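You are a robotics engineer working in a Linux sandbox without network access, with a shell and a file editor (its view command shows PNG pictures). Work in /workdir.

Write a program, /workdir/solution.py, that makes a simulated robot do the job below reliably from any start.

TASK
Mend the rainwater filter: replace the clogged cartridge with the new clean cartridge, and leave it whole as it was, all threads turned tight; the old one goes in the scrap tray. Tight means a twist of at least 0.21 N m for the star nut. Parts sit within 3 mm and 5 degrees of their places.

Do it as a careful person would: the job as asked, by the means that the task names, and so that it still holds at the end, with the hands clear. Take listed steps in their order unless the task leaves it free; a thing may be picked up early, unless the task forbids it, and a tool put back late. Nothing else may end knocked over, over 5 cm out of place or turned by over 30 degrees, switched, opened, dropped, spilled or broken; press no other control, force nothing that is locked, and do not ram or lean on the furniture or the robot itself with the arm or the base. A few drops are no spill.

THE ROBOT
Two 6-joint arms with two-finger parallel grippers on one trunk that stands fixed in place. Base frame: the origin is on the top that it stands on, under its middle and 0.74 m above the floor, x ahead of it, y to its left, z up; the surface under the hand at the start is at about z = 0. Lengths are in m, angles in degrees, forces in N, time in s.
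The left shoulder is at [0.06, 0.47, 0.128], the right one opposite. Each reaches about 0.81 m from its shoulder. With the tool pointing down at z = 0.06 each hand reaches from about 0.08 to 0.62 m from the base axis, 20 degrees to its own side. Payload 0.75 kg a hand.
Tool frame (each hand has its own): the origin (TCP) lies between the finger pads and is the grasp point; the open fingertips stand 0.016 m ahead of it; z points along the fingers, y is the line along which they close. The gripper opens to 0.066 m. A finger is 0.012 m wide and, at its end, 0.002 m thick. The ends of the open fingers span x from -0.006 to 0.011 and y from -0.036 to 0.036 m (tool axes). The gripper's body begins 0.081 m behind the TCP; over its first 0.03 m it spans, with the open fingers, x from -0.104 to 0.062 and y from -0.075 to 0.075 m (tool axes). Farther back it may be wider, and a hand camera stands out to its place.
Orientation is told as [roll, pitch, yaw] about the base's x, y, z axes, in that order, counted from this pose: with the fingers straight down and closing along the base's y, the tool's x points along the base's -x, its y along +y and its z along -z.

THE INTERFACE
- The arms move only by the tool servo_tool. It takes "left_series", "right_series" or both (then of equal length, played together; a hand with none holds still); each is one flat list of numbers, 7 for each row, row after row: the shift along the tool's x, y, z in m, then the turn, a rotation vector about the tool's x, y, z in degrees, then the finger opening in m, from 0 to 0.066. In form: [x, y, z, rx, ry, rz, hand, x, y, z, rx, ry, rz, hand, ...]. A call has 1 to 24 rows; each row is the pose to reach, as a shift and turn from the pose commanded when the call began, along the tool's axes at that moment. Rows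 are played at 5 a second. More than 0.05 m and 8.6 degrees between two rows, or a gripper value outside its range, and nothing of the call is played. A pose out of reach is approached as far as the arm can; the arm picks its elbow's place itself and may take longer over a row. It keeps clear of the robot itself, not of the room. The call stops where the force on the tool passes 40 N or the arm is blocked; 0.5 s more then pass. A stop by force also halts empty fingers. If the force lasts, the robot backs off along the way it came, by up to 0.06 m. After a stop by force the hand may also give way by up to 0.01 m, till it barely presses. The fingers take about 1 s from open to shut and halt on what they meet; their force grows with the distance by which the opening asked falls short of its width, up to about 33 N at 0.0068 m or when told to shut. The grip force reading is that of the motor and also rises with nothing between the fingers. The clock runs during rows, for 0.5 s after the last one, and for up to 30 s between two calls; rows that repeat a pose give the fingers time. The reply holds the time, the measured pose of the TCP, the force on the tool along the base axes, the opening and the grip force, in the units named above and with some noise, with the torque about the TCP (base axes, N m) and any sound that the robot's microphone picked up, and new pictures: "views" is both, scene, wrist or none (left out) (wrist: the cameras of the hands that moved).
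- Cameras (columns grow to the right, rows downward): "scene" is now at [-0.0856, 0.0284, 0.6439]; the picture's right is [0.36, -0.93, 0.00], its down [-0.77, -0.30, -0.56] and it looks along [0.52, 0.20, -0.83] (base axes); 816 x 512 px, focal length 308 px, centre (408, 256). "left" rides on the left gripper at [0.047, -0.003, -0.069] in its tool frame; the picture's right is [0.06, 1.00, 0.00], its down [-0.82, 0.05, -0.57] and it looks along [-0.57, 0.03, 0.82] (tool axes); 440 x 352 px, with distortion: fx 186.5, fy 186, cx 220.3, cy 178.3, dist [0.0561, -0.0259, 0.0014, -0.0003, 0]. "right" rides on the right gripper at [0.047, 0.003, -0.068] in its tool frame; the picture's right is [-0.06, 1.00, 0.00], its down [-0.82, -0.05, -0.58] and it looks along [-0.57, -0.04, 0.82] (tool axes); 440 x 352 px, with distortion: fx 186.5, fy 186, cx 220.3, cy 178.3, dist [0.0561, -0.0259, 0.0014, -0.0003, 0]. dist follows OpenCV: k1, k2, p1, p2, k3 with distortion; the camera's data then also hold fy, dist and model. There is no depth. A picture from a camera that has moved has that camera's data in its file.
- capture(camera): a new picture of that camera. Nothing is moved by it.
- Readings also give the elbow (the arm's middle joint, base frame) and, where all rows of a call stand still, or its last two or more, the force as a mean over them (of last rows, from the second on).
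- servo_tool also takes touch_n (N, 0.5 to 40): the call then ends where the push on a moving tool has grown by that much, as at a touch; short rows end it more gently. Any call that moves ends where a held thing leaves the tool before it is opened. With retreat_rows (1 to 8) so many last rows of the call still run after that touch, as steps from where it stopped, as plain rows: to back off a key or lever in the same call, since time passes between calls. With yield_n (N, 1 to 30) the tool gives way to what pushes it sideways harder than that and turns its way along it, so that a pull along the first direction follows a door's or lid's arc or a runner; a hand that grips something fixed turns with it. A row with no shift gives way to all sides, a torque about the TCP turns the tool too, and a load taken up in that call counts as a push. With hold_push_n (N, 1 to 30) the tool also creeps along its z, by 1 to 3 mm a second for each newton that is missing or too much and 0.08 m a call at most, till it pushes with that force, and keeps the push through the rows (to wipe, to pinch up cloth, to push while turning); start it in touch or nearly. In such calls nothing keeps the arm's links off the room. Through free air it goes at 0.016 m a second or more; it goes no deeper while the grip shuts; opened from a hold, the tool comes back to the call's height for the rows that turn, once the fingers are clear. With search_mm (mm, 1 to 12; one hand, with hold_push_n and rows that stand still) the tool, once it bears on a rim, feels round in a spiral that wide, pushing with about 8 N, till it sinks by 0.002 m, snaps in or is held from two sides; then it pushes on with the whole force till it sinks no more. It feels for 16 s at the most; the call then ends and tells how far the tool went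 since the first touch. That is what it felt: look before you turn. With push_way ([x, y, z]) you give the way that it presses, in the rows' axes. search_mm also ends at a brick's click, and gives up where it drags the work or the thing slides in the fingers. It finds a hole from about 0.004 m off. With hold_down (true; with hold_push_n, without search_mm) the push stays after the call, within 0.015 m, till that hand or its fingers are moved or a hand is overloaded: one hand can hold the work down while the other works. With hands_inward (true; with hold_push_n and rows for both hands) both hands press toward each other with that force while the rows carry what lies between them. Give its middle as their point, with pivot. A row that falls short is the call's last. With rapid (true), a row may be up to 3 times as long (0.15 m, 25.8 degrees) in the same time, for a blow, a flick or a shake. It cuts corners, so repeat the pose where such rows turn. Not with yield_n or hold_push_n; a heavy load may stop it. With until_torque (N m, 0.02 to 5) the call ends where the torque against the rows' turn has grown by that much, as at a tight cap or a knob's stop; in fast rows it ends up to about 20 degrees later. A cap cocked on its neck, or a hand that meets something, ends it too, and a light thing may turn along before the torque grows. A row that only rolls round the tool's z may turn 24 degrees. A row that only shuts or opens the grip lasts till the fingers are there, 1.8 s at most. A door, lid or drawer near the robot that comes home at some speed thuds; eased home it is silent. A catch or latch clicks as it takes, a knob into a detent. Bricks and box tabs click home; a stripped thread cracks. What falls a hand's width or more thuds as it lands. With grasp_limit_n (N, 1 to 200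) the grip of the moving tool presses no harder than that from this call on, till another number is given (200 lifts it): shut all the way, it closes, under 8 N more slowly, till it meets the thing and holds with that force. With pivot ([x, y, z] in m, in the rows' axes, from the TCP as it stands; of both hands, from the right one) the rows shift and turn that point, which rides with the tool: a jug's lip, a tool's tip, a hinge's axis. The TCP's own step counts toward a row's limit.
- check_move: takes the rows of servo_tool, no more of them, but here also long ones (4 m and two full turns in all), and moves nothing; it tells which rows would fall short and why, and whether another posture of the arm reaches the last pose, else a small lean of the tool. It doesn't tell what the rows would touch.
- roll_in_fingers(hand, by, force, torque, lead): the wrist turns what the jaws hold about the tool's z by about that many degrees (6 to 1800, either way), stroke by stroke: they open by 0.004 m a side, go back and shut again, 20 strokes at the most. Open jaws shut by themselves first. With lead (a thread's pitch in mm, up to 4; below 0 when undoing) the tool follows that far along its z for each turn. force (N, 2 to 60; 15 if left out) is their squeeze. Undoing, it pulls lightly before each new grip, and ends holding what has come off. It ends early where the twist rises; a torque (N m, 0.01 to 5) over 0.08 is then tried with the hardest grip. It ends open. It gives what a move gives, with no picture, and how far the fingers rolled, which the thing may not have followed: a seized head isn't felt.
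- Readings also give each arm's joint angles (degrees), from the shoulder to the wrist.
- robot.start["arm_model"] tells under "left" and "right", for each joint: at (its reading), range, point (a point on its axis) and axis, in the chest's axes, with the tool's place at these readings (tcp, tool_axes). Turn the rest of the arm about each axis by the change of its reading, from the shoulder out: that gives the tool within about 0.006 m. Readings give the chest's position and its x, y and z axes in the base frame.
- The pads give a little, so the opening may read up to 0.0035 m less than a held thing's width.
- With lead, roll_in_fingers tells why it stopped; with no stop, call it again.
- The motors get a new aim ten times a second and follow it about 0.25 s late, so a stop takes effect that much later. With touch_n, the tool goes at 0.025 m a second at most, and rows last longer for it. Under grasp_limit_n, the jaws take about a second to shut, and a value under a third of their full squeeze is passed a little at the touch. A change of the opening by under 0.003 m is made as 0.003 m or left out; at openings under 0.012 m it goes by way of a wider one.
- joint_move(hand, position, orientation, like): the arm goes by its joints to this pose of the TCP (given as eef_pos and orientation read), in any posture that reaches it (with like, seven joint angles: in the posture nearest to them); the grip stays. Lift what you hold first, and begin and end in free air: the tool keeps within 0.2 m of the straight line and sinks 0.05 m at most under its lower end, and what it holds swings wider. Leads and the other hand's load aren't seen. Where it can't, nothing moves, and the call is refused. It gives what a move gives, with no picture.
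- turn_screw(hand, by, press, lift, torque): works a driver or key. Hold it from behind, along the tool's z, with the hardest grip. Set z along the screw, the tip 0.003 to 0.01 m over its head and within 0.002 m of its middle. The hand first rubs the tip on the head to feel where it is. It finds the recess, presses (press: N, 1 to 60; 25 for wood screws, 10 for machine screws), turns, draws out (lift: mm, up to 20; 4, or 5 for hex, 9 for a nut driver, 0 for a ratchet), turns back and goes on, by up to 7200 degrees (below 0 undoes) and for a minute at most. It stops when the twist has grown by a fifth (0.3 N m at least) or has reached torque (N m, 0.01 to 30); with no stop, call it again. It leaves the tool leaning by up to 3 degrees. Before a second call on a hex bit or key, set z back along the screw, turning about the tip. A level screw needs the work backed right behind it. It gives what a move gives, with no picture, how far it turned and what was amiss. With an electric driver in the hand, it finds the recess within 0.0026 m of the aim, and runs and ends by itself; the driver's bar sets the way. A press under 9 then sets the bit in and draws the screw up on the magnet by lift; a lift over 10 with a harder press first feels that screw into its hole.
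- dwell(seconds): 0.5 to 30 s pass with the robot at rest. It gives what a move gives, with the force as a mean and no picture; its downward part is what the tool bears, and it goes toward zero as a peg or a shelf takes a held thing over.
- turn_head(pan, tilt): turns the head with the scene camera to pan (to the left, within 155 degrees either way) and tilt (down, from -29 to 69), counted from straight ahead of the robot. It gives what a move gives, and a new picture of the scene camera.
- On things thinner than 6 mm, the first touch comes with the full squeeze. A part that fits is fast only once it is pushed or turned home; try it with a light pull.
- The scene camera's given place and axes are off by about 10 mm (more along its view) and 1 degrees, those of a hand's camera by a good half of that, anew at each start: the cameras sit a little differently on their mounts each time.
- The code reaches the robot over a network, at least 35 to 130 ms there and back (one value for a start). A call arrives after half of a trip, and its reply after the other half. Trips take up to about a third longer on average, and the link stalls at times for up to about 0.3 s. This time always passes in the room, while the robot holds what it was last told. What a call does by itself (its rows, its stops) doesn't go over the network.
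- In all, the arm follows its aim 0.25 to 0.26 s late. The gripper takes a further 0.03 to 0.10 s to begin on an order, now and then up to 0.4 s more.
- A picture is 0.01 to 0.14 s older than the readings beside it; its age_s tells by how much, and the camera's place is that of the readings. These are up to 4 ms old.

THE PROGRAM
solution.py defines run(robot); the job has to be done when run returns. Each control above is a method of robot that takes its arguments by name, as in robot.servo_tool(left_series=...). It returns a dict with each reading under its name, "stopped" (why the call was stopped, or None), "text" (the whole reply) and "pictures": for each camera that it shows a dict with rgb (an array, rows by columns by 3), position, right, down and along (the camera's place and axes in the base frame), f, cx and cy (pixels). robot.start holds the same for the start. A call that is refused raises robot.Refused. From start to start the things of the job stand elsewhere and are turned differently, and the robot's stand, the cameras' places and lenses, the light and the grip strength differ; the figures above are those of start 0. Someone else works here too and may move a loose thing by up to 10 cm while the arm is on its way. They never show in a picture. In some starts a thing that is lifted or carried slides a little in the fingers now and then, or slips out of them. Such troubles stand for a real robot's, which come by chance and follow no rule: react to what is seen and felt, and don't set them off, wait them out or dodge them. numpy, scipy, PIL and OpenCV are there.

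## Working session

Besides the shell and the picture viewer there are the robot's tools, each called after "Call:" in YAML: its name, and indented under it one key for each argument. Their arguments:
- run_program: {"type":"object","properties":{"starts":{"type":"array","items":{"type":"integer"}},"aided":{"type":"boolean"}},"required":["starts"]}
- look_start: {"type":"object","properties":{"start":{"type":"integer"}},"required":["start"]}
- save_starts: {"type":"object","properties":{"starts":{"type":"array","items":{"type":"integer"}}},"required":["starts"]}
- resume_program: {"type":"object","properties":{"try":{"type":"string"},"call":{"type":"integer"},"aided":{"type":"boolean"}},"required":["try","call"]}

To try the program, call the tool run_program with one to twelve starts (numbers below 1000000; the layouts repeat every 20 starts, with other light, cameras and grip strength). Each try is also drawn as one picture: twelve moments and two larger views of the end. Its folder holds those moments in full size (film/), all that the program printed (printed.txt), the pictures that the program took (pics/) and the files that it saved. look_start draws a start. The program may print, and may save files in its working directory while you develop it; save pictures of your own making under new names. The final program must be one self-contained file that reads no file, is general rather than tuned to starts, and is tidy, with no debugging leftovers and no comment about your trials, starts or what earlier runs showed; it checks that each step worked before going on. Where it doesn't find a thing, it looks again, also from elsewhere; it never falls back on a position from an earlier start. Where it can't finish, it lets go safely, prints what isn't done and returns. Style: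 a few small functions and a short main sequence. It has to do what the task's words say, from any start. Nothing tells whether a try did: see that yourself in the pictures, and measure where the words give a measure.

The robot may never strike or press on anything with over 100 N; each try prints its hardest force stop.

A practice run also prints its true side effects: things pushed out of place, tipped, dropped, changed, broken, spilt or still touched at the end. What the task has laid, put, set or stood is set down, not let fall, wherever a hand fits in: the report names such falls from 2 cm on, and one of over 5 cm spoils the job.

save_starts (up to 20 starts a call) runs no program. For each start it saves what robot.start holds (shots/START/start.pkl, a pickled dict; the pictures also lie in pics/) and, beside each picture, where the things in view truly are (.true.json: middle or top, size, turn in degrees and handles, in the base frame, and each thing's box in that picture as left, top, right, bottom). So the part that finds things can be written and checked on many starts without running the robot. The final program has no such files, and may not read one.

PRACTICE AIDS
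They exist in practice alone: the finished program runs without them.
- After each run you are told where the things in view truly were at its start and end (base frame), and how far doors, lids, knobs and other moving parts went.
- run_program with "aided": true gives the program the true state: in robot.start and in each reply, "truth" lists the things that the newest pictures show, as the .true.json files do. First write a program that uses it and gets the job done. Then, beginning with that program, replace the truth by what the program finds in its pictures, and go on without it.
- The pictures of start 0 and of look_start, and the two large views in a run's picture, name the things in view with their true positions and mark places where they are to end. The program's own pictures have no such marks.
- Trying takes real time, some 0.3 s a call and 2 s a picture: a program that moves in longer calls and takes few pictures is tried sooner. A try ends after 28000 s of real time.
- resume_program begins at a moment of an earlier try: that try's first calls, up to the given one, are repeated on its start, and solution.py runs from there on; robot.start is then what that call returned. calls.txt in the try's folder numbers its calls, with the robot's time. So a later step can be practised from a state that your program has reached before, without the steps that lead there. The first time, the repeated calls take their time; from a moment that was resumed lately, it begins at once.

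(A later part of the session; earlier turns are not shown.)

```bash
cd /workdir && cat src/a_geometry.py src/b_vision.py
```

```text
"""Change the cartridge of the rainwater filter.

The bolted filter is the landmark: each hand learns where it truly is by matching the filter's
outline in its own camera. Loose parts, standing or held, are measured by their outlines too.
Poses are 4 x 4 matrices in the base frame; lengths are in m, angles in rad unless said otherwise.
"""
from collections import namedtuple
from copy import copy
from itertools import chain, combinations, islice

import cv2
import numpy as np
from scipy import ndimage
from scipy.spatial.transform import Rotation

inv, norm = np.linalg.inv, np.linalg.norm
DEG = np.pi / 180
UP = np.array([0.0, 0.0, 1.0])
FINGERS_DOWN = np.diag([-1.0, 1.0, -1.0])
OPEN = 0.066
STUD_Y = 0.082


class Mishap(Exception):
    """Something went wrong that another attempt may put right."""


class Lost(Mishap):
    """A part is no longer where it was believed to be."""


class Failed(Exception):
    """A step cannot be done."""


# ---------------------------------------------------------------- poses and shapes

def pose_of(position, rotation=np.eye(3)):
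    pose = np.eye(4)
    pose[:3, :3], pose[:3, 3] = rotation, position
    return pose


def turn(vector):
    return Rotation.from_rotvec(vector).as_matrix()


def nudged(pose, step):
    """The pose shifted by step[:3] and turned about its own origin by step[3:]."""
    return pose_of(pose[:3, 3] + step[:3], turn(step[3:]) @ pose[:3, :3])


def step_to(goal, pose):
    spin = Rotation.from_matrix(goal[:3, :3] @ pose[:3, :3].T).as_rotvec()
    return np.r_[goal[:3, 3] - pose[:3, 3], spin]


def raised(pose, height):
    return pose_of(UP * height) @ pose


def spun(pose, angle):
    return nudged(pose, np.r_[0, 0, 0, UP * angle])


def twirled(pose, angle):
    return pose @ pose_of(0, turn(UP * angle))


def upright(pose):
    return pose_of(pose[:3, 3], turn(UP * yaw_of(pose)))


def apart(pose, other):
    return norm(pose[:2, 3] - other[:2, 3])


def at_height(pose, z):
    return raised(pose, z - pose[2, 3])


def apply(pose, points):
    return points @ pose[:3, :3].T + pose[:3, 3]


def yaw_of(pose):
    return np.arctan2(-pose[0, 1], pose[1, 1])


def tilt_of(pose):
    return np.arccos(np.clip(pose[2, 2], -1, 1))


def wrapped(angle, period=2 * np.pi):
    return (angle + period / 2) % period - period / 2


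def slopes(function, size):
    """The Jacobian of a function at zero."""
    zero = function(np.zeros(size))
    return np.array([function(1e-6 * unit) - zero for unit in np.eye(size)]).T / 1e-6


def spread(mm, degrees):
    """The covariance of a pose from its standard deviations."""
    return np.diag(np.r_[np.ones(3) * mm / 1000, np.ones(3) * degrees * DEG] ** 2)


def ring(radius, y=0.0, lobes=0.0):
    count = 48 if lobes else int(np.clip(radius * 1800, 16, 72))
    angle = np.arange(count) * 2 * np.pi / count
    radii = radius + lobes * np.cos(6 * angle)
    return np.c_[radii * np.cos(angle), radii * np.sin(angle) + y]


def oblong(half_x, half_y):
    corners = np.array([[1, -1], [1, 1], [-1, 1], [-1, -1], [1, -1]]) * [half_x, half_y]
    return np.vstack([np.linspace(a, b, int(norm(b - a) / 0.004) + 1, endpoint=False)
                      for a, b in zip(corners, corners[1:])])


def slab(back, front, half_y, z):
    """Points all over a level rectangle."""
    xs, ys = (np.linspace(a, b, int((b - a) / 0.022) + 2) for a, b in ((back, front), (-half_y, half_y)))
    return np.array([[x, y, z] for x in xs for y in ys])


class Prism:
    """An upright piece of a part. `edges` names those that show: the top's far and near rim,
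    the foot and the sides. No edge shows against another prism of the same `paint`."""

    def __init__(self, corners, foot, top, edges="", paint=None):
        self.corners, self.foot, self.top, self.edges, self.paint = corners, foot, top, edges, paint
        sides = np.roll(corners, -1, 0) - corners
        self.middles = corners + sides / 2
        self.tangents = np.c_[sides, np.zeros(len(sides))] / norm(sides, axis=1)[:, None]
        self.normals = np.cross(self.tangents, UP)
        self.faces = np.vstack([np.unique(self.normals.round(6), axis=0), UP, -UP])
        self.limits = np.r_[(self.faces[:-2, :2] @ corners.T).max(1), top, -foot]

    def outline(self, eye):
        """Rows of point and tangent along the edges that are seen from the eye."""
        front = ((eye[:2] - self.middles) * self.normals[:, :2]).sum(1) > 0
        rims = {"far": (self.top, front != (eye[2] > self.top)), "near": (self.top, front & (eye[2] > self.top)),
                "foot": (self.foot, front != (eye[2] < self.foot))}
        rows = [np.c_[self.middles, np.full(len(front), z), self.tangents][shown & (name in self.edges)]
                for name, (z, shown) in rims.items()]
        if "sides" in self.edges:
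            rows += [np.r_[corner, z, UP] for corner in self.corners[front != np.roll(front, 1)]
                     for z in np.arange(self.foot + 0.003, self.top - 0.001, 0.005)]
        return np.vstack(rows)

    def crosses(self, eye, points, reach):
        """Which lines of sight meet the prism within `reach` times the way to their point."""
        rate = (points - eye) @ self.faces.T + 1e-12
        hit = (self.limits + 0.0005 - self.faces @ eye) / rate
        return np.where(rate < 0, hit, 0).max(1) < np.where(rate > 0, hit, reach).min(1).clip(max=reach)


class Part:
    """A rigid thing. Its origin is where it is gripped, `height` over its foot, and it looks the
    same after a turn by `period` (None if round). Over its `seat` it has to rise by `depth` to
    come free, and the last `fit` of its way down is a close fit. Fallen over, it lies tilted by
    one of `falls` (degrees). What is `fixed` is a landmark; `missed` lists where it proved not to be."""

    def __init__(self, name, prisms, colour=None, height=0.0, width=0.0, period=None, depth=0.0, fit=0.0, falls=()):
        self.name, self.prisms, self.colour, self.period, self.falls = name, prisms, colour, period, falls
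        self.height, self.width, self.depth, self.fit = height, width, depth, fit
        self.corners = np.vstack([np.c_[prism.corners, np.full(len(prism.corners), z - height)]
                                  for prism in prisms for z in (prism.foot, prism.top)])
        self.radius = norm(self.corners[:, :2], axis=1).max()
        self.pose = self.seat = self.spot = None
        self.fixed, self.missed = False, []

    def frame(self):
        return self.pose @ pose_of(-UP * self.height)

    def at(self, pose):
        twin = copy(self)
        twin.pose = pose
        return twin

    def on_table(self):
        return apply(self.pose, self.corners)[:, 2].min() < 0.009

    def at_seat(self):
        return apart(self.pose, self.seat) < 0.04 and not self.on_table()

    def fallen(self):
        return tilt_of(self.pose) > 45 * DEG

    def resting(self, pose):
        """The pose lowered until the part touches the table."""
        return raised(pose, -apply(pose, self.corners)[:, 2].min())

    def spins(self, pose):
        """The poses that differ from this one by a turn that changes nothing."""
        return [twirled(pose, angle) for angle in np.arange(0, 2 * np.pi - 1e-6, self.period or 15 * DEG)]


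def make_base():
    studs = [Prism(ring(0.0037, y), 0.012, 0.134, "far sides") for y in (STUD_Y, -STUD_Y)]
    return Part("base", studs + [Prism(oblong(0.0584, 0.1033), 0, 0.005, "far"),
                                 Prism(oblong(0.095, 0.009), 0.012, 0.032),
                                 Prism(ring(0.053), 0.006, 0.0453, "far"),
                                 Prism(ring(0.0451), 0.045, 0.0453, "far"),
                                 Prism(ring(0.0062), 0.044, 0.0445, "far near")])


def make_cover():
    prisms = [Prism(ring(0.0528), 0, 0.0772, "far", "blue"),
              Prism(oblong(0.0129, 0.0949), 0.0712, 0.078, "far foot", "blue"),
              Prism(oblong(0.025, 0.01), 0.079, 0.098)]
    return Part("cover", prisms, "blue", height=0.097, width=0.02, period=np.pi, depth=0.069, fit=0.053)


def make_nut(name):
    prisms = [Prism(ring(0.0154, lobes=0.0014), 0.0244, 0.0367, "far foot sides", "red"),
              Prism(ring(0.01), 0.017, 0.0234, paint="red"), Prism(ring(0.009), 0, 0.016, "foot sides")]
    return Part(name, prisms, "red", height=0.033, width=0.031, period=np.pi / 3, depth=0.01, fit=0.01, falls=(73, 180))


def make_strainer():
    prisms = [Prism(ring(0.0427), 0, 0.0628, "far near"), Prism(ring(0.0088), 0.0638, 0.0788, "far foot sides")]
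    return Part("strainer", prisms, "pale", height=0.081, width=0.018, depth=0.056, fit=0.01, falls=(90,))


def make_cartridge(name):
    prisms = [Prism(ring(0.0277), 0, 0.06, "far near foot sides"),
              Prism(ring(0.0107), 0.061, 0.0777, "far near foot sides")]
    return Part(name, prisms, "pale", height=0.079, width=0.022, depth=0.032, fit=0.03, falls=(90,))


def make_tray():
    return Part("scrap tray", [Prism(oblong(0.075, 0.075), 0, 0.035, "far")])


def make_stand():
    feet = [Prism(ring(radius, y) + [0.06, 0], 0, top) for y in (0.47, -0.47)
            for radius, top in ((0.105, 0.04), (0.075, 0.17))]
    neck = [Prism(ring(0.025) - [0.4 * (z - 0.1), 0], z, z + 0.05) for z in np.arange(0.1, 0.45, 0.05)]
    return Part("stand", [Prism(ring(0.055), 0, 0.03), Prism(oblong(0.04, 0.04), 0, 0.14), *neck, *feet])


# ---------------------------------------------------------------- pictures

FINGER = np.array([[14.45, 15.39, -15], [8.39, 1.59, 16], [8.38, 0, 16], [-1.5, 0, 16],
                   [-16.54, 4.14, -25]]) / 1000


def camera_pose(picture):
    axes = np.array([picture["right"], picture["down"], picture["along"]]).T
    return pose_of(picture["position"], Rotation.from_matrix(axes).as_matrix())


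def sample(image, pixels):
    pixels = np.nan_to_num(pixels).clip(-1e4, 1e4).astype(np.float32)
    return cv2.remap(image, pixels[..., 0], pixels[..., 1], cv2.INTER_LINEAR,
                     borderMode=cv2.BORDER_REPLICATE)


class View:
    """A picture with the pose of its camera; `blind` marks what the fingers cover."""

    def __init__(self, picture, pose):
        self.rgb, self.pose = np.asarray(picture["rgb"], np.uint8), pose
        self.focal = np.array([picture["f"], picture.get("fy", picture["f"])])
        self.centre = np.array([picture["cx"], picture["cy"]])
        self.dist = np.array(picture.get("dist", np.zeros(5)), float)
        self.smooth = cv2.GaussianBlur(self.rgb.astype(np.float32), (0, 0), 0.7)
        self.blind = np.pad(np.zeros(np.array(self.rgb.shape[:2]) - 8, np.uint8), 4, constant_values=1)

    def pixels(self, points):
        local = apply(inv(self.pose), points)
        x, y = (np.clip(local[..., i] / np.maximum(local[..., 2], 1e-3), -1.5, 1.5) for i in (0, 1))
        k1, k2, p1, p2, k3 = self.dist
        r = x * x + y * y
        gain = 1 + r * (k1 + r * (k2 + r * k3))
        bent = np.stack([x * gain + 2 * p1 * x * y + p2 * (r + 2 * x * x),
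                         y * gain + 2 * p2 * x * y + p1 * (r + 2 * y * y)], -1)
        return bent * self.focal + self.centre

    def on_level(self, pixels, z):
        """Where the pixels' lines of sight meet the height z."""
        flat = (np.reshape(pixels, (-1, 1, 2)) - self.centre) / self.focal
        flat = cv2.undistortPoints(flat, np.eye(3), self.dist)[:, 0]
        rays = np.c_[flat, np.ones(len(flat))] @ self.pose[:3, :3].T
        return self.pose[:3, 3] + rays * ((z - self.pose[2, 3]) / np.minimum(rays[:, 2:], -1e-3))

    def shows(self, pixels):
        return sample(self.blind, np.reshape(pixels, (-1, 1, 2)))[:, 0] == 0

    def across(self, outline):
        """The outline's pixels and the directions across it."""
        pixels = self.pixels(outline[:, :3])
        along = self.pixels(outline[:, :3] + 1e-4 * outline[:, 3:]) - pixels
        return pixels, along[:, ::-1] * [-1, 1] / (norm(along, axis=1)[:, None] + 1e-12)

    def contrast(self, pixels, normals, offsets):
        """The change of colour per pixel at these offsets across an outline."""
        line = pixels[:, None] + offsets[:, None] * normals[:, None]
        half, along = normals[:, None] / 2, normals[:, None, ::-1] * [1, -1]
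        return norm(sum(sample(self.smooth, line + k * along + half)
                        - sample(self.smooth, line + k * along - half) for k in (-1, 0, 1)), axis=2) / 3

    def edges_near(self, pixels, normals, window):
        """The offset and the strength of the likeliest edge beside each pixel."""
        offsets = np.arange(-window - 0.5, window + 0.6, 0.5)
        strength = self.contrast(pixels, normals, offsets)
        before, here, after = strength[:, :-2], strength[:, 1:-1], strength[:, 2:]
        score = (here > before) * (here >= after) * here * np.exp(-0.5 * (offsets[1:-1] / window) ** 2)
        exact = offsets[1:-1] + 0.25 * (before - after) / np.minimum(before - 2 * here + after, -1e-6)
        best = np.arange(len(pixels)), score.argmax(1)
        return exact[best].clip(-window, window), score[best]

    def mask(self, colour):
        """Which pixels have a colour, judged against the table's wood."""
        tint = np.log(self.smooth + 8)
        red, green, blue = np.moveaxis(self.smooth + 8, 2, 0)
        woody = (abs(red / green - 1.3) < 0.2) & (abs(green / blue - 1.4) < 0.3)
        tint -= np.median(tint[woody], axis=0) if woody.any() else 0
        light, redder, bluer = tint.mean(2), tint[..., 0] - tint[..., 1], tint[..., 2] - tint[..., 1]
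        return {"red": (redder > 0.25) & (bluer > -0.1),
                "blue": bluer - redder > 0.7,
                "yellow": (bluer < -0.35) & (redder < 0.12),
                "pale": (abs(bluer - redder - 0.475) < 0.225) & (tint[..., 2] > 0.15),
                "table": (norm(tint - light[..., None], axis=2) < 0.14) & (abs(light) < 0.7)}[colour]

    def on_grid(self, colour, points):
        """For a grid of points: which have the colour, and which show at all."""
        pixels = self.pixels(points)
        shown = sample(self.blind, pixels) == 0
        return shown * sample(self.mask(colour).astype(np.float32), pixels), shown.astype(np.float32)

    def patches(self, colour):
        """The pixels of each patch of a colour, the largest first."""
        labels, _ = ndimage.label(ndimage.binary_opening(self.mask(colour) & (self.blind == 0)))
        found = [np.c_[x, y] for y, x in ndimage.value_indices(labels, ignore_value=0).values()]
        return sorted((pixels for pixels in found if len(pixels) > 25), key=len, reverse=True)


def in_line(eye, part, other):
    """Whether two parts may overlap as seen from the eye."""
    ways = [apply(thing.pose, thing.corners.mean(0)) - eye for thing in (part, other)]
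    sizes = [np.arcsin(min(1, (thing.radius + 0.03) / norm(way))) for thing, way in zip((part, other), ways)]
    return np.arccos(np.clip(ways[0] @ ways[1] / norm(ways[0]) / norm(ways[1]), -1, 1)) < sum(sizes)


def seen_outline(view, part, parts):
    """The part's edges in the base frame, without those that something hides."""
    frame, eye = part.frame(), view.pose[:3, 3]
    pieces = [(prism, inv(other.frame())) for other in {part, *parts} if in_line(eye, part, other)
              for prism in other.prisms]
    seen = [np.zeros((0, 6))]
    for prism in part.prisms:
        rows = prism.outline(apply(inv(frame), eye))
        if not len(rows):
            continue
        rows = np.c_[apply(frame, rows[:, :3]), rows[:, 3:] @ frame[:3, :3].T]
        rows = rows[view.shows(view.pixels(rows[:, :3]))]
        for other, back in pieces:
            if other is not prism:
                reach = 3 if prism.paint and prism.paint == other.paint else 0.99
                rows = rows[~other.crosses(apply(back, eye), apply(back, rows[:, :3]), reach)]
        seen.append(rows)
    return np.vstack(seen)


class Match:
    """Lays outlines on the edges in their views by one rigid step about `pivot`.

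    `outlines` gives pairs of view and outline for such a motion. `share` is the part of the
    outlines that ends on an edge, and `weight` how well the edges pin the step down."""

    def __init__(self, outlines, pivot, doubt, windows=(6, 4, 3, 2, 2), first=np.zeros(6)):
        self.pivot, self.step = pose_of(pivot), first
        self.share, self.count, self.weight = 0.0, 0, np.zeros((6, 6))
        for window in windows:
            found = [self.measure(view, outline, window)
                     for view, outline in outlines(self.motion()) if len(outline)]
            if found:
                self.improve(*map(np.concatenate, zip(*found)), inv(doubt), window)

    def motion(self, more=0):
        return nudged(self.pivot, self.step + more) @ inv(self.pivot)

    def measure(self, view, outline, window):
        pixels, normals = view.across(outline)
        points = apply(inv(self.motion()), outline[:, :3])
        rates = slopes(lambda more: (view.pixels(apply(self.motion(more), points)) * normals).sum(1), 6)
        return (rates, *view.edges_near(pixels, normals, window))

    def improve(self, rates, offsets, strength, prior, window):
        more = np.zeros(6)
        for _ in range(4):
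            trust = np.clip(strength / 12, 0, 1) ** 2 / (1 + (4 * (offsets - rates @ more) / window) ** 2)
            self.weight = rates.T @ (rates * trust[:, None])
            more = np.linalg.solve(self.weight + prior, rates.T @ (trust * offsets) - prior @ self.step)
        self.step, self.count = self.step + more, len(offsets)
        self.share = np.mean((abs(offsets - rates @ more) < 1) & (strength > 4))


def moved(outline, motion):
    return np.c_[apply(motion, outline[:, :3]), outline[:, 3:] @ motion[:3, :3].T]


def match_landmarks(view, parts, doubt, **options):
    """Matches the fixed parts about the camera, which thus truly lies the opposite step away."""
    believed = view.pose

    def outlines(motion):
        view.pose = inv(motion) @ believed
        outline = np.vstack([seen_outline(view, part, parts) for part in parts if part.fixed])
        view.pose = believed
        return [(view, moved(outline, motion))]
    return Match(outlines, believed[:3, 3], doubt, **options)


def seek_landmarks(view, parts, doubt, nut):
    """Matches the fixed parts from far off: tries guesses that lay the nut on a red patch."""
    eye, knob, dice = pose_of(view.pose[:3, 3]), nut.pose[:3, 3], np.random.default_rng(0)
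    rates = slopes(lambda step: view.pixels(apply(nudged(eye, step) @ inv(eye), knob)), 6)
    gain = doubt @ rates.T @ inv(rates @ doubt @ rates.T + 4 * np.eye(2))
    misses = [patch.mean(0) - view.pixels(knob) for patch in view.patches("red")[:4]]
    for attempt in range(15):
        for miss in sorted((miss for miss in misses if norm(miss) < 90), key=norm):
            first = dice.multivariate_normal(np.zeros(6), doubt) * (attempt > 0)
            match = match_landmarks(view, parts, doubt, first=first + gain @ (miss - rates @ first),
                                    windows=(14, 12, 10, 7, 5, 3, 2, 2))
            if match.share > 0.8 and match.count > 80:
                return match
    return None


def match_part(view, part, parts, guess, doubt, **options):
    """Matches one part near a guess; the result also has the `pose` that fits and its `merit`."""
    others = [other for other in parts if other is not part]
    match = Match(lambda motion: [(view, seen_outline(view, part.at(motion @ guess), others))],
                  guess[:3, 3], doubt, **options)
    match.pose, match.merit = match.motion() @ guess, match.share * min(1, match.count / 20)
    return match


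def likely_places(view, part, centre, reach, step=0.003):
    """Where, near a pose, the part's colour fills the round of its top and not the ring about it."""
    top = part.prisms[0]
    radius, cells = norm(top.corners, axis=1).min(), int((reach + 0.1) / step)
    shifts = np.dstack([*np.mgrid[-cells:cells + 1, -cells:cells + 1] * step, np.zeros((2 * cells + 1,) * 2)])
    coloured, shown = view.on_grid(part.colour, centre[:3, 3] + UP * (top.top - part.height) + shifts)
    away, cut = norm(shifts, axis=2), slice(cells - 33, cells + 34)
    inner, outer = (cv2.filter2D(coloured, -1, kernel) / np.maximum(cv2.filter2D(shown, -1, kernel), 0.5)
                    for area in (away < radius, abs(away - 1.25 * radius - 0.003) < 0.15 * radius + 0.002)
                    for kernel in [area[cut, cut] / area.sum()])
    score = (inner - outer) * (away < reach)
    while score.max() > 0.3:
        shift = shifts.reshape(-1, 3)[score.argmax()]
        yield pose_of(shift) @ centre
        score[norm(shifts - shift, axis=2) < radius] = 0


def likely_falls(view, part, pixel):
    """The fallen poses about a pixel whose outlines meet the most contrast, the likeliest first."""
    step, middle, found = norm(np.ptp(part.corners, axis=0)) / 35, part.corners.mean(0), []
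    shifts = np.mgrid[-12:13, -12:13, 0:1].reshape(3, -1).T * step
    for tilt in part.falls:
        for way in range(0, 360 if tilt < 180 else 1, 10):
            pose = part.resting(pose_of(0, turn(UP * way * DEG) @ turn([0, tilt * DEG, 0])))
            pose = pose_of(view.on_level(pixel, apply(pose, middle)[2])[0] - apply(pose, middle)) @ pose
            outline = seen_outline(view, part.at(pose), [])
            if len(outline) > 10:
                pixels = view.pixels(outline[:, :3] + shifts[:, None])
                across = view.across(outline)[1] * (0.5 + 0.6 * step * view.focal[0] / norm((pose - view.pose)[:3, 3]))
                change = sample(view.smooth, pixels + across) - sample(view.smooth, pixels - across)
                score = (norm(change, axis=2).clip(0, 40) * (sample(view.blind, pixels) == 0)).mean(1)
                found.append((score.max(), pose_of(shifts[score.argmax()]) @ pose))
    return [pose for _, pose in sorted(found, key=lambda pair: -pair[0])[:4]]


def match_places(view, part, parts, places):
    """The matches of a loose part at these places, turned this way and that, up to a very good one."""
    turns = sorted(np.arange(-0.5, 0.5, 15 * DEG / part.period) * part.period, key=abs) if part.period else [0]
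    for place in places:
        doubt = spread([4, 4, 2.5], [3, 3, 8]) if part.at(place).fallen() else spread([8, 8, 1.5], [0.7, 0.7, 12])
        for angle in turns:
            match = match_part(view, part, parts, twirled(place, angle), doubt, windows=(10, 7, 5, 3, 2, 2))
            yield match
            if match.merit > 0.85:
                return


def seek_tray(view):
    """The pose of a yellow square of the tray's size, or None."""
    for patch in view.patches("yellow"):
        middle, sides, angle = cv2.minAreaRect(view.on_level(patch, 0.025)[:, :2].astype(np.float32))
        if 0.135 < min(sides) and max(sides) < 0.19:
            return pose_of([*middle, 0], turn(UP * angle * DEG))
    return None


def likely_filters(view):
    """Poses of the filter's foot at which two red nuts stand on either side of a blue cover."""
    knobs = [view.on_level(patch.mean(0), 0.153)[0] for patch in view.patches("red")[:12]]
    for right, left in combinations(sorted(knobs, key=lambda knob: knob[1]), 2):
        middle, across = (left + right) / 2, left - right
        blue, _ = view.on_grid("blue", middle[None, None] - UP * 0.03)
        if abs(norm(across) - 2 * STUD_Y) < 0.025 and blue.any():
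            yield pose_of(middle * [1, 1, 0], turn(UP * np.arctan2(-across[0], across[1])))


def finger_corners(opening):
    return [(FINGER + [0, opening / 2, 0]) * [1, side, 1] for side in (1, -1)]


def finger_outline(opening):
    """The fingers' edges in the tool frame, with the finger always on the same side."""
    return np.array([np.r_[a + (b - a) * (k + 0.5) / count, side * (b - a) / norm(b - a)]
                     for side, corners in zip((1, -1), finger_corners(opening))
                     for a, b, count in zip(corners, corners[1:], (14, 1, 4, 14)) for k in range(count)])


def blind_fingers(view, tool, opening):
    for corners in finger_corners(opening):
        edge = view.pixels(apply(tool, corners))
        outer, inner = edge[0] + 6 * (edge[0] - edge[1]), edge[4] + 6 * (edge[4] - edge[3])
        shape = [np.vstack([outer, edge, inner]).round().astype(np.int32)]
        cv2.fillPoly(view.blind, shape, 1)
        cv2.polylines(view.blind, shape, True, 1, 7)


def find_mount(shots):
    """The camera's true pose in the tool frame, from pairs of a view in that frame and an opening."""
    shifts = np.mgrid[-9:10, -9:10, -12:13].reshape(3, -1).T * 0.002
    score = 0
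    for view, opening in shots:
        outline = finger_outline(opening)
        pixels, normals = view.pixels(outline[:, :3] + shifts[:, None]), view.across(outline)[1]
        light = np.log(view.smooth.max(2) + 10)
        score += (sample(light, pixels - 3 * normals) - sample(light, pixels + 3 * normals)).clip(-1, 1).sum(1)
    told = shots[0][0].pose
    match = Match(lambda motion: [(view, moved(finger_outline(opening), motion)) for view, opening in shots],
                  told[:3, 3], spread(20, 1.5), (5, 4, 3, 2, 2), np.r_[shifts[abs(score).argmax()], 0, 0, 0])
    return inv(match.motion()) @ told if match.share > 0.7 else None
```

```bash
cd /workdir && cat src/c_arm.py src/d_bench.py src/dev.py
```

```text
# ---------------------------------------------------------------- arms

JOINTS = [0, 1, 3, 4, 5, 6]
REACH = 0.596
SAG = np.array([0, -0.7, -0.55, 0, 0.1, 0]) * DEG
FRICTION = np.array([0.13, 0.68, 0.42, 0.13, 0.25, 0.2]) * DEG
PLAY = np.array([0.1, 0.15, 0.15, 0.25, 0.25, 0.25]) * DEG
BODY = np.vstack([slab(-0.02, 0.02, 0.06, -0.04), slab(0.03, 0.062, 0.02, -0.06), slab(-0.104, 0.062, 0.075, -0.081)])
HAND = np.vstack([slab(-0.006, 0.011, 0.03, 0.016), BODY])
FOREARM = slab(0.06, 0.16, 0.03, -0.04) @ np.array([[1, 0, 0.3], [0, 1, 0], [0, 0, 1]])
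MISREAD = np.r_[np.array([1, 1, 1.2, 3.5, 2.5, 2.5]) * DEG, 0.015, 0.015, 0.006, 0.6 * DEG, 0.6 * DEG, 1.5 * DEG]


class Chain:
    """An arm's kinematics as its motors tell them."""

    def __init__(self, start, side):
        model = start["arm_model"][side]
        chest = pose_of(start["chest position"], np.transpose(start["chest axes"]))
        self.zero = np.radians(model["at"])[JOINTS]
        self.limits = np.radians(model["range"])[JOINTS]
        axes = np.array(model["axis"])[JOINTS] @ chest[:3, :3].T
        self.axes = axes / norm(axes, axis=1)[:, None]
        self.points = apply(chest, np.array(model["point"])[JOINTS])
        tool = chest @ pose_of(model["tcp"], np.transpose(model["tool_axes"]))
        self.tool = pose_of(tool[:3, 3], Rotation.from_matrix(tool[:3, :3]).as_matrix())

    def forward(self, angles):
        """The tool's pose and its Jacobian."""
        pose, axes, points = np.eye(4), [], []
        for axis, point, spin in zip(self.axes, self.points, turn(self.axes * (angles - self.zero)[:, None])):
            axes.append(pose[:3, :3] @ axis)
            points.append(apply(pose, point))
            pose = pose @ pose_of(point - spin @ point, spin)
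        pose = pose @ self.tool
        return pose, np.c_[np.cross(axes, pose[:3, 3] - points), axes].T

    def solve(self, goal, angles):
        for _ in range(30):
            pose, rates = self.forward(angles)
            change = np.linalg.solve(rates.T @ rates + 1e-6 * np.eye(6), rates.T @ step_to(goal, pose))
            angles = angles + change / max(1, abs(change).max() / 0.4)
            angles[2] = max(angles[2], 5 * DEG)
            if abs(change).max() < 1e-5:
                break
        return angles


class Arm:
    """One arm, moved by where its tool truly is.

    `errors` holds what the pictures have taught: the joints' offsets, the shift of the stand, and
    the joints' play just now. `slack` is how far each joint's aim leads it against its friction."""

    def __init__(self, robot, side):
        self.robot, self.side, self.sign = robot, side, 1 if side == "left" else -1
        self.chain = Chain(robot.start, side)
        self.shoulder = self.chain.points[1]
        self.rest = self.facing(self.shoulder + [0.16, -0.04 * self.sign, 0.19])
        self.errors, self.doubt = np.zeros(18), np.diag(np.r_[MISREAD, PLAY] ** 2)
        self.angles, self.slack = self.chain.zero, np.zeros(6)
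        self.grip, self.mount, self.held, self.hold = OPEN, None, None, None
        self.read(robot.start)

    def read(self, reply, ordered=0):
        self.reply, self.opening = reply, reply[self.side + "_opening"]
        spin = Rotation.from_euler("xyz", reply[self.side + "_orientation"], degrees=True).as_matrix()
        self.told = pose_of(reply[self.side + "_eef_pos"], spin @ FINGERS_DOWN)
        angles = self.chain.solve(self.told, np.radians(reply[self.side + "_joint angles"])[JOINTS])
        went, self.angles = angles - self.angles, angles
        self.slack = np.clip(self.slack + ordered - went, -FRICTION, FRICTION)
        kept = np.r_[np.ones(12), np.full(6, np.exp(-0.02 - norm(went) / 0.2))]
        self.errors = self.errors * kept
        self.doubt = self.doubt * np.outer(kept, kept) + np.diag(np.r_[MISREAD, PLAY] ** 2 * (1 - kept ** 2))
        self.update()
        if self.held and self.opening < self.held.width - 0.006:
            lost, self.held = self.held, None
            raise Lost(f"the {lost.name} slipped out of the fingers")

    def update(self):
        self.pose = self.true_pose(self.errors)
        if self.held:
            self.held.pose = self.pose @ self.hold

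    def true_pose(self, errors):
        return nudged(np.eye(4), errors[6:12]) @ self.chain.forward(self.angles + errors[:6] + errors[12:])[0]

    def angles_for(self, goal, near):
        offsets = self.errors[:6] + self.errors[12:]
        return self.chain.solve(inv(nudged(np.eye(4), self.errors[6:12])) @ goal, near + offsets) - offsets

    def bearing(self, position):
        return np.arctan2(position[1] - self.shoulder[1], position[0] - self.shoulder[0])

    def heading(self, pose):
        """How far the wrist is rolled: at zero the camera is on the shoulder's side."""
        return wrapped(yaw_of(pose) - self.bearing(pose[:3, 3]))

    def facing(self, position, heading=0.0):
        return pose_of(position, turn(UP * (self.bearing(position) + heading)) @ FINGERS_DOWN)

    def ceiling(self, places, tool):
        """The greatest height at which the hand, turned like `tool`, gets over these places."""
        wrist = places[..., :2] - 0.2 * tool[:2, 2] - (self.shoulder + self.errors[6:9])[:2]
        over = np.sqrt(np.maximum(REACH ** 2 - (wrist ** 2).sum(-1), 0))
        return np.minimum(self.shoulder[2] + over + 0.2 * tool[2, 2], 0.33)

    def strain(self, goal):
        """How far the arm is stretched beyond where it moves well."""
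        return max(0, norm(goal[:3, 3] - 0.2 * goal[:3, 2] - self.shoulder - self.errors[6:9]) - REACH + 0.03)

    def reaches(self, goal):
        if goal[2, 3] > self.ceiling(goal[:3, 3], goal) or abs(self.heading(goal)) > 150 * DEG:
            return False
        angles = self.angles_for(goal, np.r_[self.chain.zero[:5], self.sign * self.heading(goal)])
        low, high = self.chain.limits.T
        return bool(np.all((angles > low + DEG) & (angles < high - DEG)) and angles[4] > 20 * DEG)

    def bulk(self, places, turns, load):
        """Points all over the hand, its load and the forearm, for rows of places and orientations."""
        places = places[..., None, :]
        wrist = places - 0.2 * turns[..., None, :, 2]
        back = (self.shoulder - wrist) * [1, 1, 0]
        back /= norm(back, axis=-1, keepdims=True)
        forearm = wrist + FOREARM[:, :1] * back + FOREARM[:, 1:2] * np.cross(UP, back) + FOREARM[:, 2:] * UP
        return np.concatenate([places + np.vstack([HAND, *load]) @ np.swapaxes(turns, -1, -2), forearm], -2)

    def swing(self, goal):
        """The turn about the vertical to the goal, the way round that the wrist allows."""
        yaws = [self.bearing(pose[:3, 3]) + self.heading(pose) for pose in (goal, self.pose)]
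        return yaws[0] - yaws[1]

    def between(self, goal, share):
        swing = self.swing(goal)
        return spun(nudged(self.pose, share * step_to(spun(goal, -swing), self.pose)), share * swing)

    def send(self, rows, ordered=0, **options):
        series = [float(x) for row in rows for x in (*row[:3], *np.degrees(row[3:]), self.grip)]
        try:
            reply = self.robot.servo_tool(**{self.side + "_series": series}, **options)
        except self.robot.Refused as refusal:
            raise Mishap(f"the {self.side} arm cannot make a move ({refusal})") from refusal
        self.read(reply, ordered)
        return self.reply["stopped"]

    def play(self, path, **options):
        """Sends the joints along a path, leading each by its friction."""
        angles, slack = self.angles, self.slack
        first = angles + slack + SAG
        back, self.rows = inv(self.chain.forward(first)[0]), []
        for before, angles in zip([angles] + path, path):
            slack = np.clip(slack + 8 * (angles - before), -FRICTION, FRICTION)
            self.rows.append(step_to(back @ self.chain.forward(angles + slack + SAG)[0], np.eye(4)))
        return self.send(self.rows, angles + slack + SAG - first, **options)

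    def move(self, goal, pace=0.03, **options):
        """A straight move of `pace` a row, with a row of rest at its end; tells if it was stopped."""
        swing, path = self.swing(goal), [self.angles]
        step = step_to(spun(goal, -swing), self.pose)
        count = int(max(norm(step[:3]) / pace, (abs(swing) + norm(step[3:])) / (6.5 * DEG))) + 1
        for row in [*range(1, count + 1), count]:
            path.append(self.angles_for(self.between(goal, row / count), path[-1]))
        return any(self.play(path[row:row + 24], **options) for row in range(1, len(path), 24))

    def settle(self, goal, within):
        """Joints stick in small moves, so each try backs off and runs in the same way again."""
        way = np.array([1, 1, 1, 1, -1, 1])
        run_in = way * np.array([0.4, 0.5, 0.9, 0.7, 1.2, 1.0]) * DEG
        for attempt in range(8):
            dbg('settle', step_to(goal, self.pose) * U)  #dev
            if norm(step_to(goal, self.pose) * [1, 1, 0.3, 0.04, 0.04, 0.03]) < within * (1 + attempt / 8):
                return
            angles = self.angles_for(goal, self.angles)
            self.play([angles - run_in * left for left in (1, 1, 0.65, 0.3, 0, 0)])
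            self.slack = way * FRICTION

    def roll(self, angle, **options):
        """Turns the hand about its own axis; a positive angle drives a nut on."""
        count = int(abs(angle) / (23 * DEG)) + 1
        rows = [np.r_[0, 0, 0, 0, 0, angle * min(row / count, 1)] for row in range(1, count + 3)]
        return self.send(rows, **options)

    def tug(self):
        """Pulls up lightly and tells if the hand comes along. Friction may stop the first pull."""
        before = self.pose[2, 3]
        for _ in range(2):
            slack = self.slack
            stopped = self.move(raised(self.pose, 0.012), 0.003, touch_n=14)
            dbg('tug', (self.pose[2, 3] - before) * 1000, self.reply[self.side + '_ft_force'], stopped)  #dev
            if self.pose[2, 3] > before + 0.002:
                return True
            if not stopped:
                self.send([-self.rows[-1] / 2, -self.rows[-1]])
                self.slack = slack
        return False

    def twist(self):
        return self.reply[self.side + "_torque"][2]

        self.grip = opening
        self.send([np.zeros(6)])

    def picture(self):
        return self.robot.capture(camera=self.side)["pictures"][self.side]

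    def view(self):
        picture = self.picture()
        view = View(picture, self.pose @ self.mount)
        blind_fingers(view, self.pose, self.opening)
        return view

    def camera_rates(self):
        camera = self.pose @ self.mount
        return slopes(lambda more: step_to(self.true_pose(self.errors + more) @ self.mount, camera), 18)

    def camera_doubt(self):
        rates = self.camera_rates()
        return rates @ self.doubt @ rates.T

    def learn(self, view, match):
        """Takes in where the landmarks put the camera."""
        camera, before = inv(match.motion()) @ view.pose, self.errors
        for _ in range(3):
            rates = self.camera_rates()
            doubt = inv(inv(self.doubt) + rates.T @ match.weight @ rates)
            miss = step_to(camera, self.pose @ self.mount) + rates @ (self.errors - before)
            self.errors = before + doubt @ rates.T @ match.weight @ miss
            self.update()
        self.doubt, view.pose = doubt, self.pose @ self.mount


# ---------------------------------------------------------------- the bench

CELL = 0.01
GRID = np.moveaxis(np.mgrid[-16:66, -60:61, 0:1], 0, -1)[:, :, 0] * CELL
LEVELS = np.arange(50) * CELL
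CLUTTER = 0.27
CLEAR = 0.02
PAD = np.array([0.0025, 0, 0.006])


def cells(points):
    """The indices of points in the grid, and of their levels if they have three coordinates."""
    sizes = (*GRID.shape[:2], len(LEVELS))
    return tuple(np.rint((points[..., i] - GRID[0, 0, i]) / CELL).astype(int).clip(0, sizes[i] - 1)
                 for i in range(points.shape[-1]))


def load_of(part, hold):
    return [] if part is None else apply(hold, part.corners[::4])


def crowding(gaps, points):
    """How near sets of points come to things, and how many may touch; zero if they have room."""
    near = gaps[cells(points)]
    return np.maximum(0.06 - near, 0).max(-1) ** 2 / 0.04 + 0.04 * (near < 0.012).sum(-1)


def grip_poses(part, lean):
    """Where a hand that leans so far toward its camera can grip a part. It comes at a fallen part
    from the side of the knob, with the fingertips clear of the table."""
    leaning = FINGERS_DOWN @ turn([0, -lean, 0])
    if not part.fallen():
        return [pose @ pose_of(0, leaning) for pose in part.spins(part.pose)]
    knob, axis = apply(part.pose, UP * (part.corners[:, 2].max() - 0.005)), part.pose[:3, 2]
    knob[2] = max(knob[2], 0.015)
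    ways = [np.arctan2(axis[1], axis[0])] if axis[2] > -0.9 else np.arange(0, 360, 15) * DEG
    return [pose_of(knob, turn(UP * (way + np.pi * (lean > 0))) @ leaning) @ pose_of(-PAD) for way in ways]


def landing(part, hold):
    """How a held part can be put on the table: upright if the hand can lean that far, else lying."""
    standing, fingers = part.resting(np.eye(4)), inv(hold)[:3, 2]
    lean, axis = np.arccos(np.clip(-fingers[2], -1, 1)), np.cross(UP, fingers)
    if not part.falls or lean < 80 * DEG and apply(standing @ inv(hold), BODY)[:, 2].min() > 0.01:
        return standing
    return part.resting(pose_of(0, turn(axis / norm(axis) * max(part.falls[0] * DEG, lean - 40 * DEG))))


class Bench:
    """The robot, and what it knows of the things before it."""

    def __init__(self, robot):
        self.robot, self.arms = robot, [Arm(robot, "left"), Arm(robot, "right")]
        self.base, self.cover, self.strainer = make_base(), make_cover(), make_strainer()
        self.old, self.new = make_cartridge("clogged cartridge"), make_cartridge("clean cartridge")
        self.nuts, self.tray = [make_nut("left nut"), make_nut("right nut")], make_tray()
        self.stand, self.head_error = make_stand(), np.eye(4)
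        self.stand.pose = np.eye(4)
        self.bare, self.clutter = np.ones(GRID.shape[:2], bool), np.zeros(GRID.shape[:2], bool)

    @property
    def parts(self):
        parts = [self.base, self.cover, self.strainer, self.old, self.new, *self.nuts, self.tray]
        return [part for part in parts if part.pose is not None]

    def put_filter(self, foot):
        seats = {self.base: (0, 0), self.old: (0, 0.014), self.strainer: (0, 0.036), self.cover: (0, 0.046),
                 self.nuts[0]: (STUD_Y, 0.124), self.nuts[1]: (-STUD_Y, 0.124)}
        for part, (y, z) in seats.items():
            part.pose = part.seat = foot @ pose_of([0, y, z + part.height])
            part.fixed = True
        self.new.seat = self.old.seat

    def retire(self, arm):
        if apart(arm.pose, arm.rest) > 0.03:
            self.travel(arm, arm.rest)

    def overview(self, pan=0):
        """A view from the head, with both hands out of its way."""
        for arm in self.arms:
            self.retire(arm)
        picture = self.robot.turn_head(pan=pan, tilt=60)["pictures"]["scene"]
        return View(picture, camera_pose(picture) @ self.head_error)

    def look(self, arm):
        """A view from a hand, which also tells the arm where it is."""
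        view = arm.view()
        match = match_landmarks(view, self.parts, arm.camera_doubt(), windows=(5, 3, 2, 2))
        before = arm.pose  #dev
        if match.share > 0.7 and match.count > 20:
            arm.learn(view, match)
        dbg('look', arm.side, match.share, match.count, step_to(arm.pose, before) * U); shot(view, self.parts)  #dev
        return view

    def hidden(self, view, points, parts):
        """Which points the stand or these parts hide."""
        eye = view.pose[:3, 3]
        return np.any([prism.crosses(apply(back, eye), apply(back, points), 1) for part in (self.stand, *parts)
                       for back in [inv(part.frame())] for prism in part.prisms], axis=0)

    def vacant(self, part, place):
        """Whether a part may be at a place, for all that is known."""
        alike = [other for other in self.parts if other is not part and other.colour == part.colour]
        return (not self.clutter[cells(place[:2, 3])] and apart(place, self.base.pose) > 0.06
                and all(apart(place, other.pose) > other.radius for other in alike)
                and sum(apart(place, miss) < 0.025 for miss in part.missed) < 2)

    def fallen_places(self, view, part, centre, reach):
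        """Fallen poses at the patches of the part's colour that belong to nothing else."""
        others = set(self.parts) - {part, self.tray}
        for patch in view.patches(part.colour):
            ground = view.on_level(patch.mean(0), 0)
            if (apart(pose_of(ground), centre) < reach and not self.clutter[cells(ground[0, :2])]
                    and not self.hidden(view, ground, others)):
                yield from likely_falls(view, part, patch.mean(0))

    def seek(self, view, part, reach, fallen=True):
        """The pose at which a view shows a loose part within reach of where it was, or None."""
        centre = part.resting(upright(self.base.pose if part.pose is None else part.pose))
        known = part.pose if part.pose is not None and part.on_table() else centre

        def matches(places, most):
            vacant = islice((place for place in places if self.vacant(part, place)), most)
            return list(match_places(view, part, self.parts, vacant))
        found = matches(chain([known], likely_places(view, part, centre, reach)), 4)
        if fallen and (part.at(known).fallen() or all(match.merit < 0.65 for match in found)):
            found += matches(self.fallen_places(view, part, centre, reach), 24)
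        best = max(found, key=lambda match: match.merit, default=None)
        globals()['BEST'] = best.pose if best else centre  #dev
        dbg('seek', part.name, best and best.merit, best and tilt_of(best.pose) / DEG, np.array([m.merit for m in found])[:24])  #dev
        return best.pose if best and best.merit > (0.55 if part.at(best.pose).fallen() else 0.65) else None

    def map_table(self, view):
        """Notes where the table is bare. What hides it, unless known, is taken to be tall."""
        self.bare = ndimage.median_filter(view.on_grid("table", GRID)[0], 3) > 0.5
        known = self.hidden(view, GRID.reshape(-1, 3), self.parts).reshape(self.bare.shape)
        strange = ~self.bare & (self.clutter | ~ndimage.binary_dilation(known, iterations=2))
        self.clutter = ndimage.binary_opening(strange, np.ones((7, 7)))
        self.clutter = ndimage.binary_dilation(self.clutter, iterations=6, mask=strange)
        dbg_map(self, view)  #dev

    def gaps(self, without, booked=False):
        """For each cell and level, the distance to the nearest thing, also at its booked spot.
        Heights are better known than places, so they count for more."""
        heights = CLUTTER * self.clutter
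        for part in {*self.parts, self.stand} - {without}:
            for pose in [part.pose] + [part.spot] * (booked and part.spot is not None):
                corners = apply(pose, part.corners)
                np.maximum.at(heights, cells(corners[:, :2]), corners[:, 2])
        return CELL * ndimage.distance_transform_edt(heights[..., None] <= LEVELS, sampling=(1, 1, 1.5))

    def easiest(self, arm, tools, part):
        """Of these poses of the hand, the best one to lift the part from, after its cost; or None."""
        tools, lift = np.array(tools), part.depth + CLEAR + 0.003
        costs = crowding(self.gaps(part), arm.bulk(tools[:, :3, 3], tools[:, :3, :3], []))
        costs += [0.005 * abs(arm.heading(tool)) + arm.strain(raised(tool, lift)) for tool in tools]
        return next(((costs[i], tools[i]) for i in costs.argsort() if arm.reaches(raised(tools[i], lift))), None)

    def free_spot(self, arm, part, hold):
        """The best pose for a part on the bare table, after its cost; or None. A part that has to
        be left lying needs room for the grip that will stand it up."""
        away = norm((GRID - arm.shoulder)[..., :2], axis=2)
        usable = CELL * ndimage.distance_transform_edt(self.bare) > 0.03 + 0.3 * part.radius
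        usable &= (abs(away - 0.355) < 0.165) & (abs(GRID[..., 1]) < 0.45) & (GRID[..., 0] > -0.09)
        usable[1::2], usable[:, 1::2] = False, False
        spots, gaps, later, options = GRID[usable], self.gaps(part), self.gaps(part, booked=True), []
        ways = 0.04 * norm((spots - part.seat[:3, 3])[:, :2], axis=1) + 0.1 * np.maximum(away[usable] - 0.43, 0)
        for angle in np.arange(0, 360, 30) * DEG:
            left = part.at(spun(landing(part, hold), angle))
            tools = [left.pose @ inv(hold), *(grip_poses(left, -30 * DEG) if left.fallen() else [])]
            costs = ways + 0.1 * left.fallen() + crowding(later, spots[:, None] + load_of(part, left.pose))
            for tool in tools:
                places = spots + tool[:3, 3]
                points = arm.bulk(places, np.tile(tool[:3, :3], (len(spots), 1, 1)), [])
                headings = abs(wrapped(yaw_of(tool) - arm.bearing(places.T)))
                costs = costs + crowding(gaps, points) + 0.003 * headings + (headings > 2)
            options += [(cost, spot, left.pose, tools) for cost, spot in zip(costs, spots) if cost < 1]
        for cost, spot, pose, tools in sorted(options, key=lambda option: option[0]):
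            if all(arm.reaches(pose_of(spot + UP * height) @ tool) for tool in tools for height in (0.06, 0)):
                return cost, pose_of(spot) @ pose
        return None

    def levels_by(self, arm, goal, vias, shares):
        """How high the hand has to go on its way to each of these places, and on from there."""
        gaps, along = self.gaps(arm.held), np.linspace(0, 1, 24)[:, None]
        floors = np.maximum([CELL * (gaps < margin).sum(2) + 0.005 for margin in (0.016, 0.028)], CLEAR)
        turns = np.array([arm.between(goal, share)[:3, :3] for share in np.linspace(0, 1, 25)])
        for end, pose in enumerate((arm.pose, goal)):
            ways = along[..., None] * (vias - pose[:3, 3]) * [1, 1, 0]
            turned = turns[np.rint(24 * (end + along * (shares - end))).astype(int)]
            points = arm.bulk(pose[:3, 3] * [1, 1, 0] + ways, turned, load_of(arm.held, arm.hold))
            wide = (norm(ways, axis=2, keepdims=True) > 0.03).astype(int)
            yield (floors[(wide, *cells(points[..., :2]))] - points[..., 2]).max((0, 2))

    def travel(self, arm, goal):
        """Takes the hand through free air: up, across by way of one place, and down."""
        start, end, vias = arm.pose[:3, 3], goal[:3, 3], GRID[::3, ::3].reshape(-1, 3)
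        vias = np.vstack([(start + end) / 2, vias[abs(norm((vias - arm.shoulder)[:, :2], axis=1) - 0.37) < 0.2]])
        legs = np.array([norm((vias - point)[:, :2], axis=1) for point in (start, end)])
        shares = legs[0] / (legs.sum(0) + 1e-9)
        first, second = self.levels_by(arm, goal, vias, shares)
        levels = np.array([np.maximum(first, start[2]), np.maximum(first, second), np.maximum(second, end[2])])
        levels[1] = np.maximum(levels[1], np.minimum(levels[0], levels[2]))
        ceilings = [arm.ceiling(start, arm.pose), np.minimum(arm.ceiling(vias, arm.pose), arm.ceiling(vias, goal)),
                    arm.ceiling(end, goal)]
        excess = np.array([np.maximum(level - ceiling, 0) for level, ceiling in zip(levels, ceilings)])
        best = (legs.sum(0) + (levels + 30 * excess).sum(0) + 0.01 * (np.arange(len(vias)) > 0)).argmin()
        via = pose_of(vias[best], arm.between(goal, shares[best])[:3, :3])
        dbg('travel', arm.side, start * 1000, vias[best, :2] * 1000, end * 1000, levels[:, best] * 1000, excess[:, best].max())  #dev
        for pose in [*map(at_height, (arm.pose, via, goal), (levels - excess)[:, best]), goal]:
            if norm(step_to(pose, arm.pose) * [1, 1, 1, 0.1, 0.1, 0.1]) > 0.005 and arm.move(pose):
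                raise Mishap(f"the {arm.side} hand met something on its way")

# ================= development wrapper
import pickle, traceback, time, base64
np.set_printoptions(suppress=True, linewidth=200, precision=2)
U = np.repeat([1000, 1 / DEG], 3)
LINES = []; SHOTS = []; STATES = {}
class Rec:
    def __init__(s, robot): s.r = robot; s.start = robot.start; s.Refused = robot.Refused; s.log = []; s.truth = {}; s.n = globals().get('N0', 0)
    def __reduce__(s): return (type(None), ())
    def __getattr__(s, k):
        if k.startswith('__'): raise AttributeError(k)
        def f(**a):
            s.n += 1
            o = getattr(s.r, k)(**a); s.log.append((k, a, o))
            if o.get('truth'): s.truth = o['truth']
            ex = [l for l in o['text'].split('\n') if l.split(':')[0] not in KEYS and 'joints allow' not in l and 'mean' not in l.split(':')[0]]
            if (ex or o['stopped']) and k != 'capture': dbg('  >', k, [e[:110] for e in ex] or o['stopped'])
            s.t = o.get('time_s', getattr(s, '__dict__').get('t', 0))
            return o
        return f
KEYS = {h + k for h in ('left_', 'right_') for k in ('eef_pos', 'orientation', 'ft_force', 'torque', 'opening', 'finger_force', 'joint angles', 'elbow')} | {'time_s', 'chest position', 'chest axes', 'head pan, tilt'}
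REC = None
def dbg(*a): LINES.append(f"[{REC.n} {REC.__dict__.get('t', 0)}] " + ' '.join(f'{x:.3g}' if isinstance(x, float) else str(x) for x in a))
def tru(*names): return [(t.get('centre'), t['yaw'], t.get('tilt')) for t in REC.truth if any(n.replace('left ', '').replace('right ', '') in t['name'] for n in names)]
def dbg_map(b, view):
    h = (b.gaps(None, True) == 0).sum(2) * CELL; im = np.dstack([h * 1500, b.bare * 90, b.clutter * 200]).clip(0, 255).astype(np.uint8)[::-1, ::-1]
    im = cv2.resize(im, (816, 512), interpolation=0); cv2.imwrite(f'm{REC.n:04d}.jpg', np.hstack([overlay(view, b.parts, 1), im]))
def overlay(view, parts, s=2):
    im = cv2.resize(view.rgb[..., ::-1].copy(), None, fx=s, fy=s, interpolation=cv2.INTER_CUBIC)
    for p in parts:
        o = seen_outline(view, p, parts)
        if not len(o): continue
        for u in (view.pixels(o[:, :3]) + .5) * s - .5: cv2.circle(im, (int(u[0] * 16), int(u[1] * 16)), 14, (0, 255, 0) if p.fixed else (255, 0, 255), -1, cv2.LINE_AA, 4)
    return im
def shot(view, parts, tag=''): cv2.imwrite(f'o{REC.n:04d}{tag}.jpg', overlay(view, parts)); SHOTS.append((REC.n, view.pose, [(p.name, p.pose, p.fixed) for p in parts]))
def checkpoint(obj): STATES[REC.n] = dumps(obj); dbg('checkpoint')
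import io
class _P(pickle.Pickler):
    def persistent_id(s, o): return o.__name__ if isinstance(o, type) and globals().get(o.__name__) is o and o.__module__ == Rec.__module__ else 'REC' if isinstance(o, Rec) else None
class _U(pickle.Unpickler):
    def persistent_load(s, k): return globals()[k]
def dumps(o): f = io.BytesIO(); _P(f).dump(o); return f.getvalue()
def loads(b): return _U(io.BytesIO(b)).load()
def run(robot):
    global REC
    REC = Rec(robot)
    try: experiment(REC)
    except Exception: dbg(traceback.format_exc()); print(traceback.format_exc()[-300:])
    finally:
        open('dbg.txt', 'w').write('\n'.join(LINES) + '\n')
        pickle.dump(SHOTS, open('shots.pkl', 'wb'))
        pickle.dump(STATES, open('states.pkl', 'wb'))
        strip = lambda o: {**o, 'pictures': {k: {a: b for a, b in v.items() if a != 'rgb'} for k, v in o.get('pictures', {}).items()}}
        pickle.dump((strip(robot.start), [(k, a, strip(o)) for k, a, o in REC.log]), open('log.pkl', 'wb'))
```

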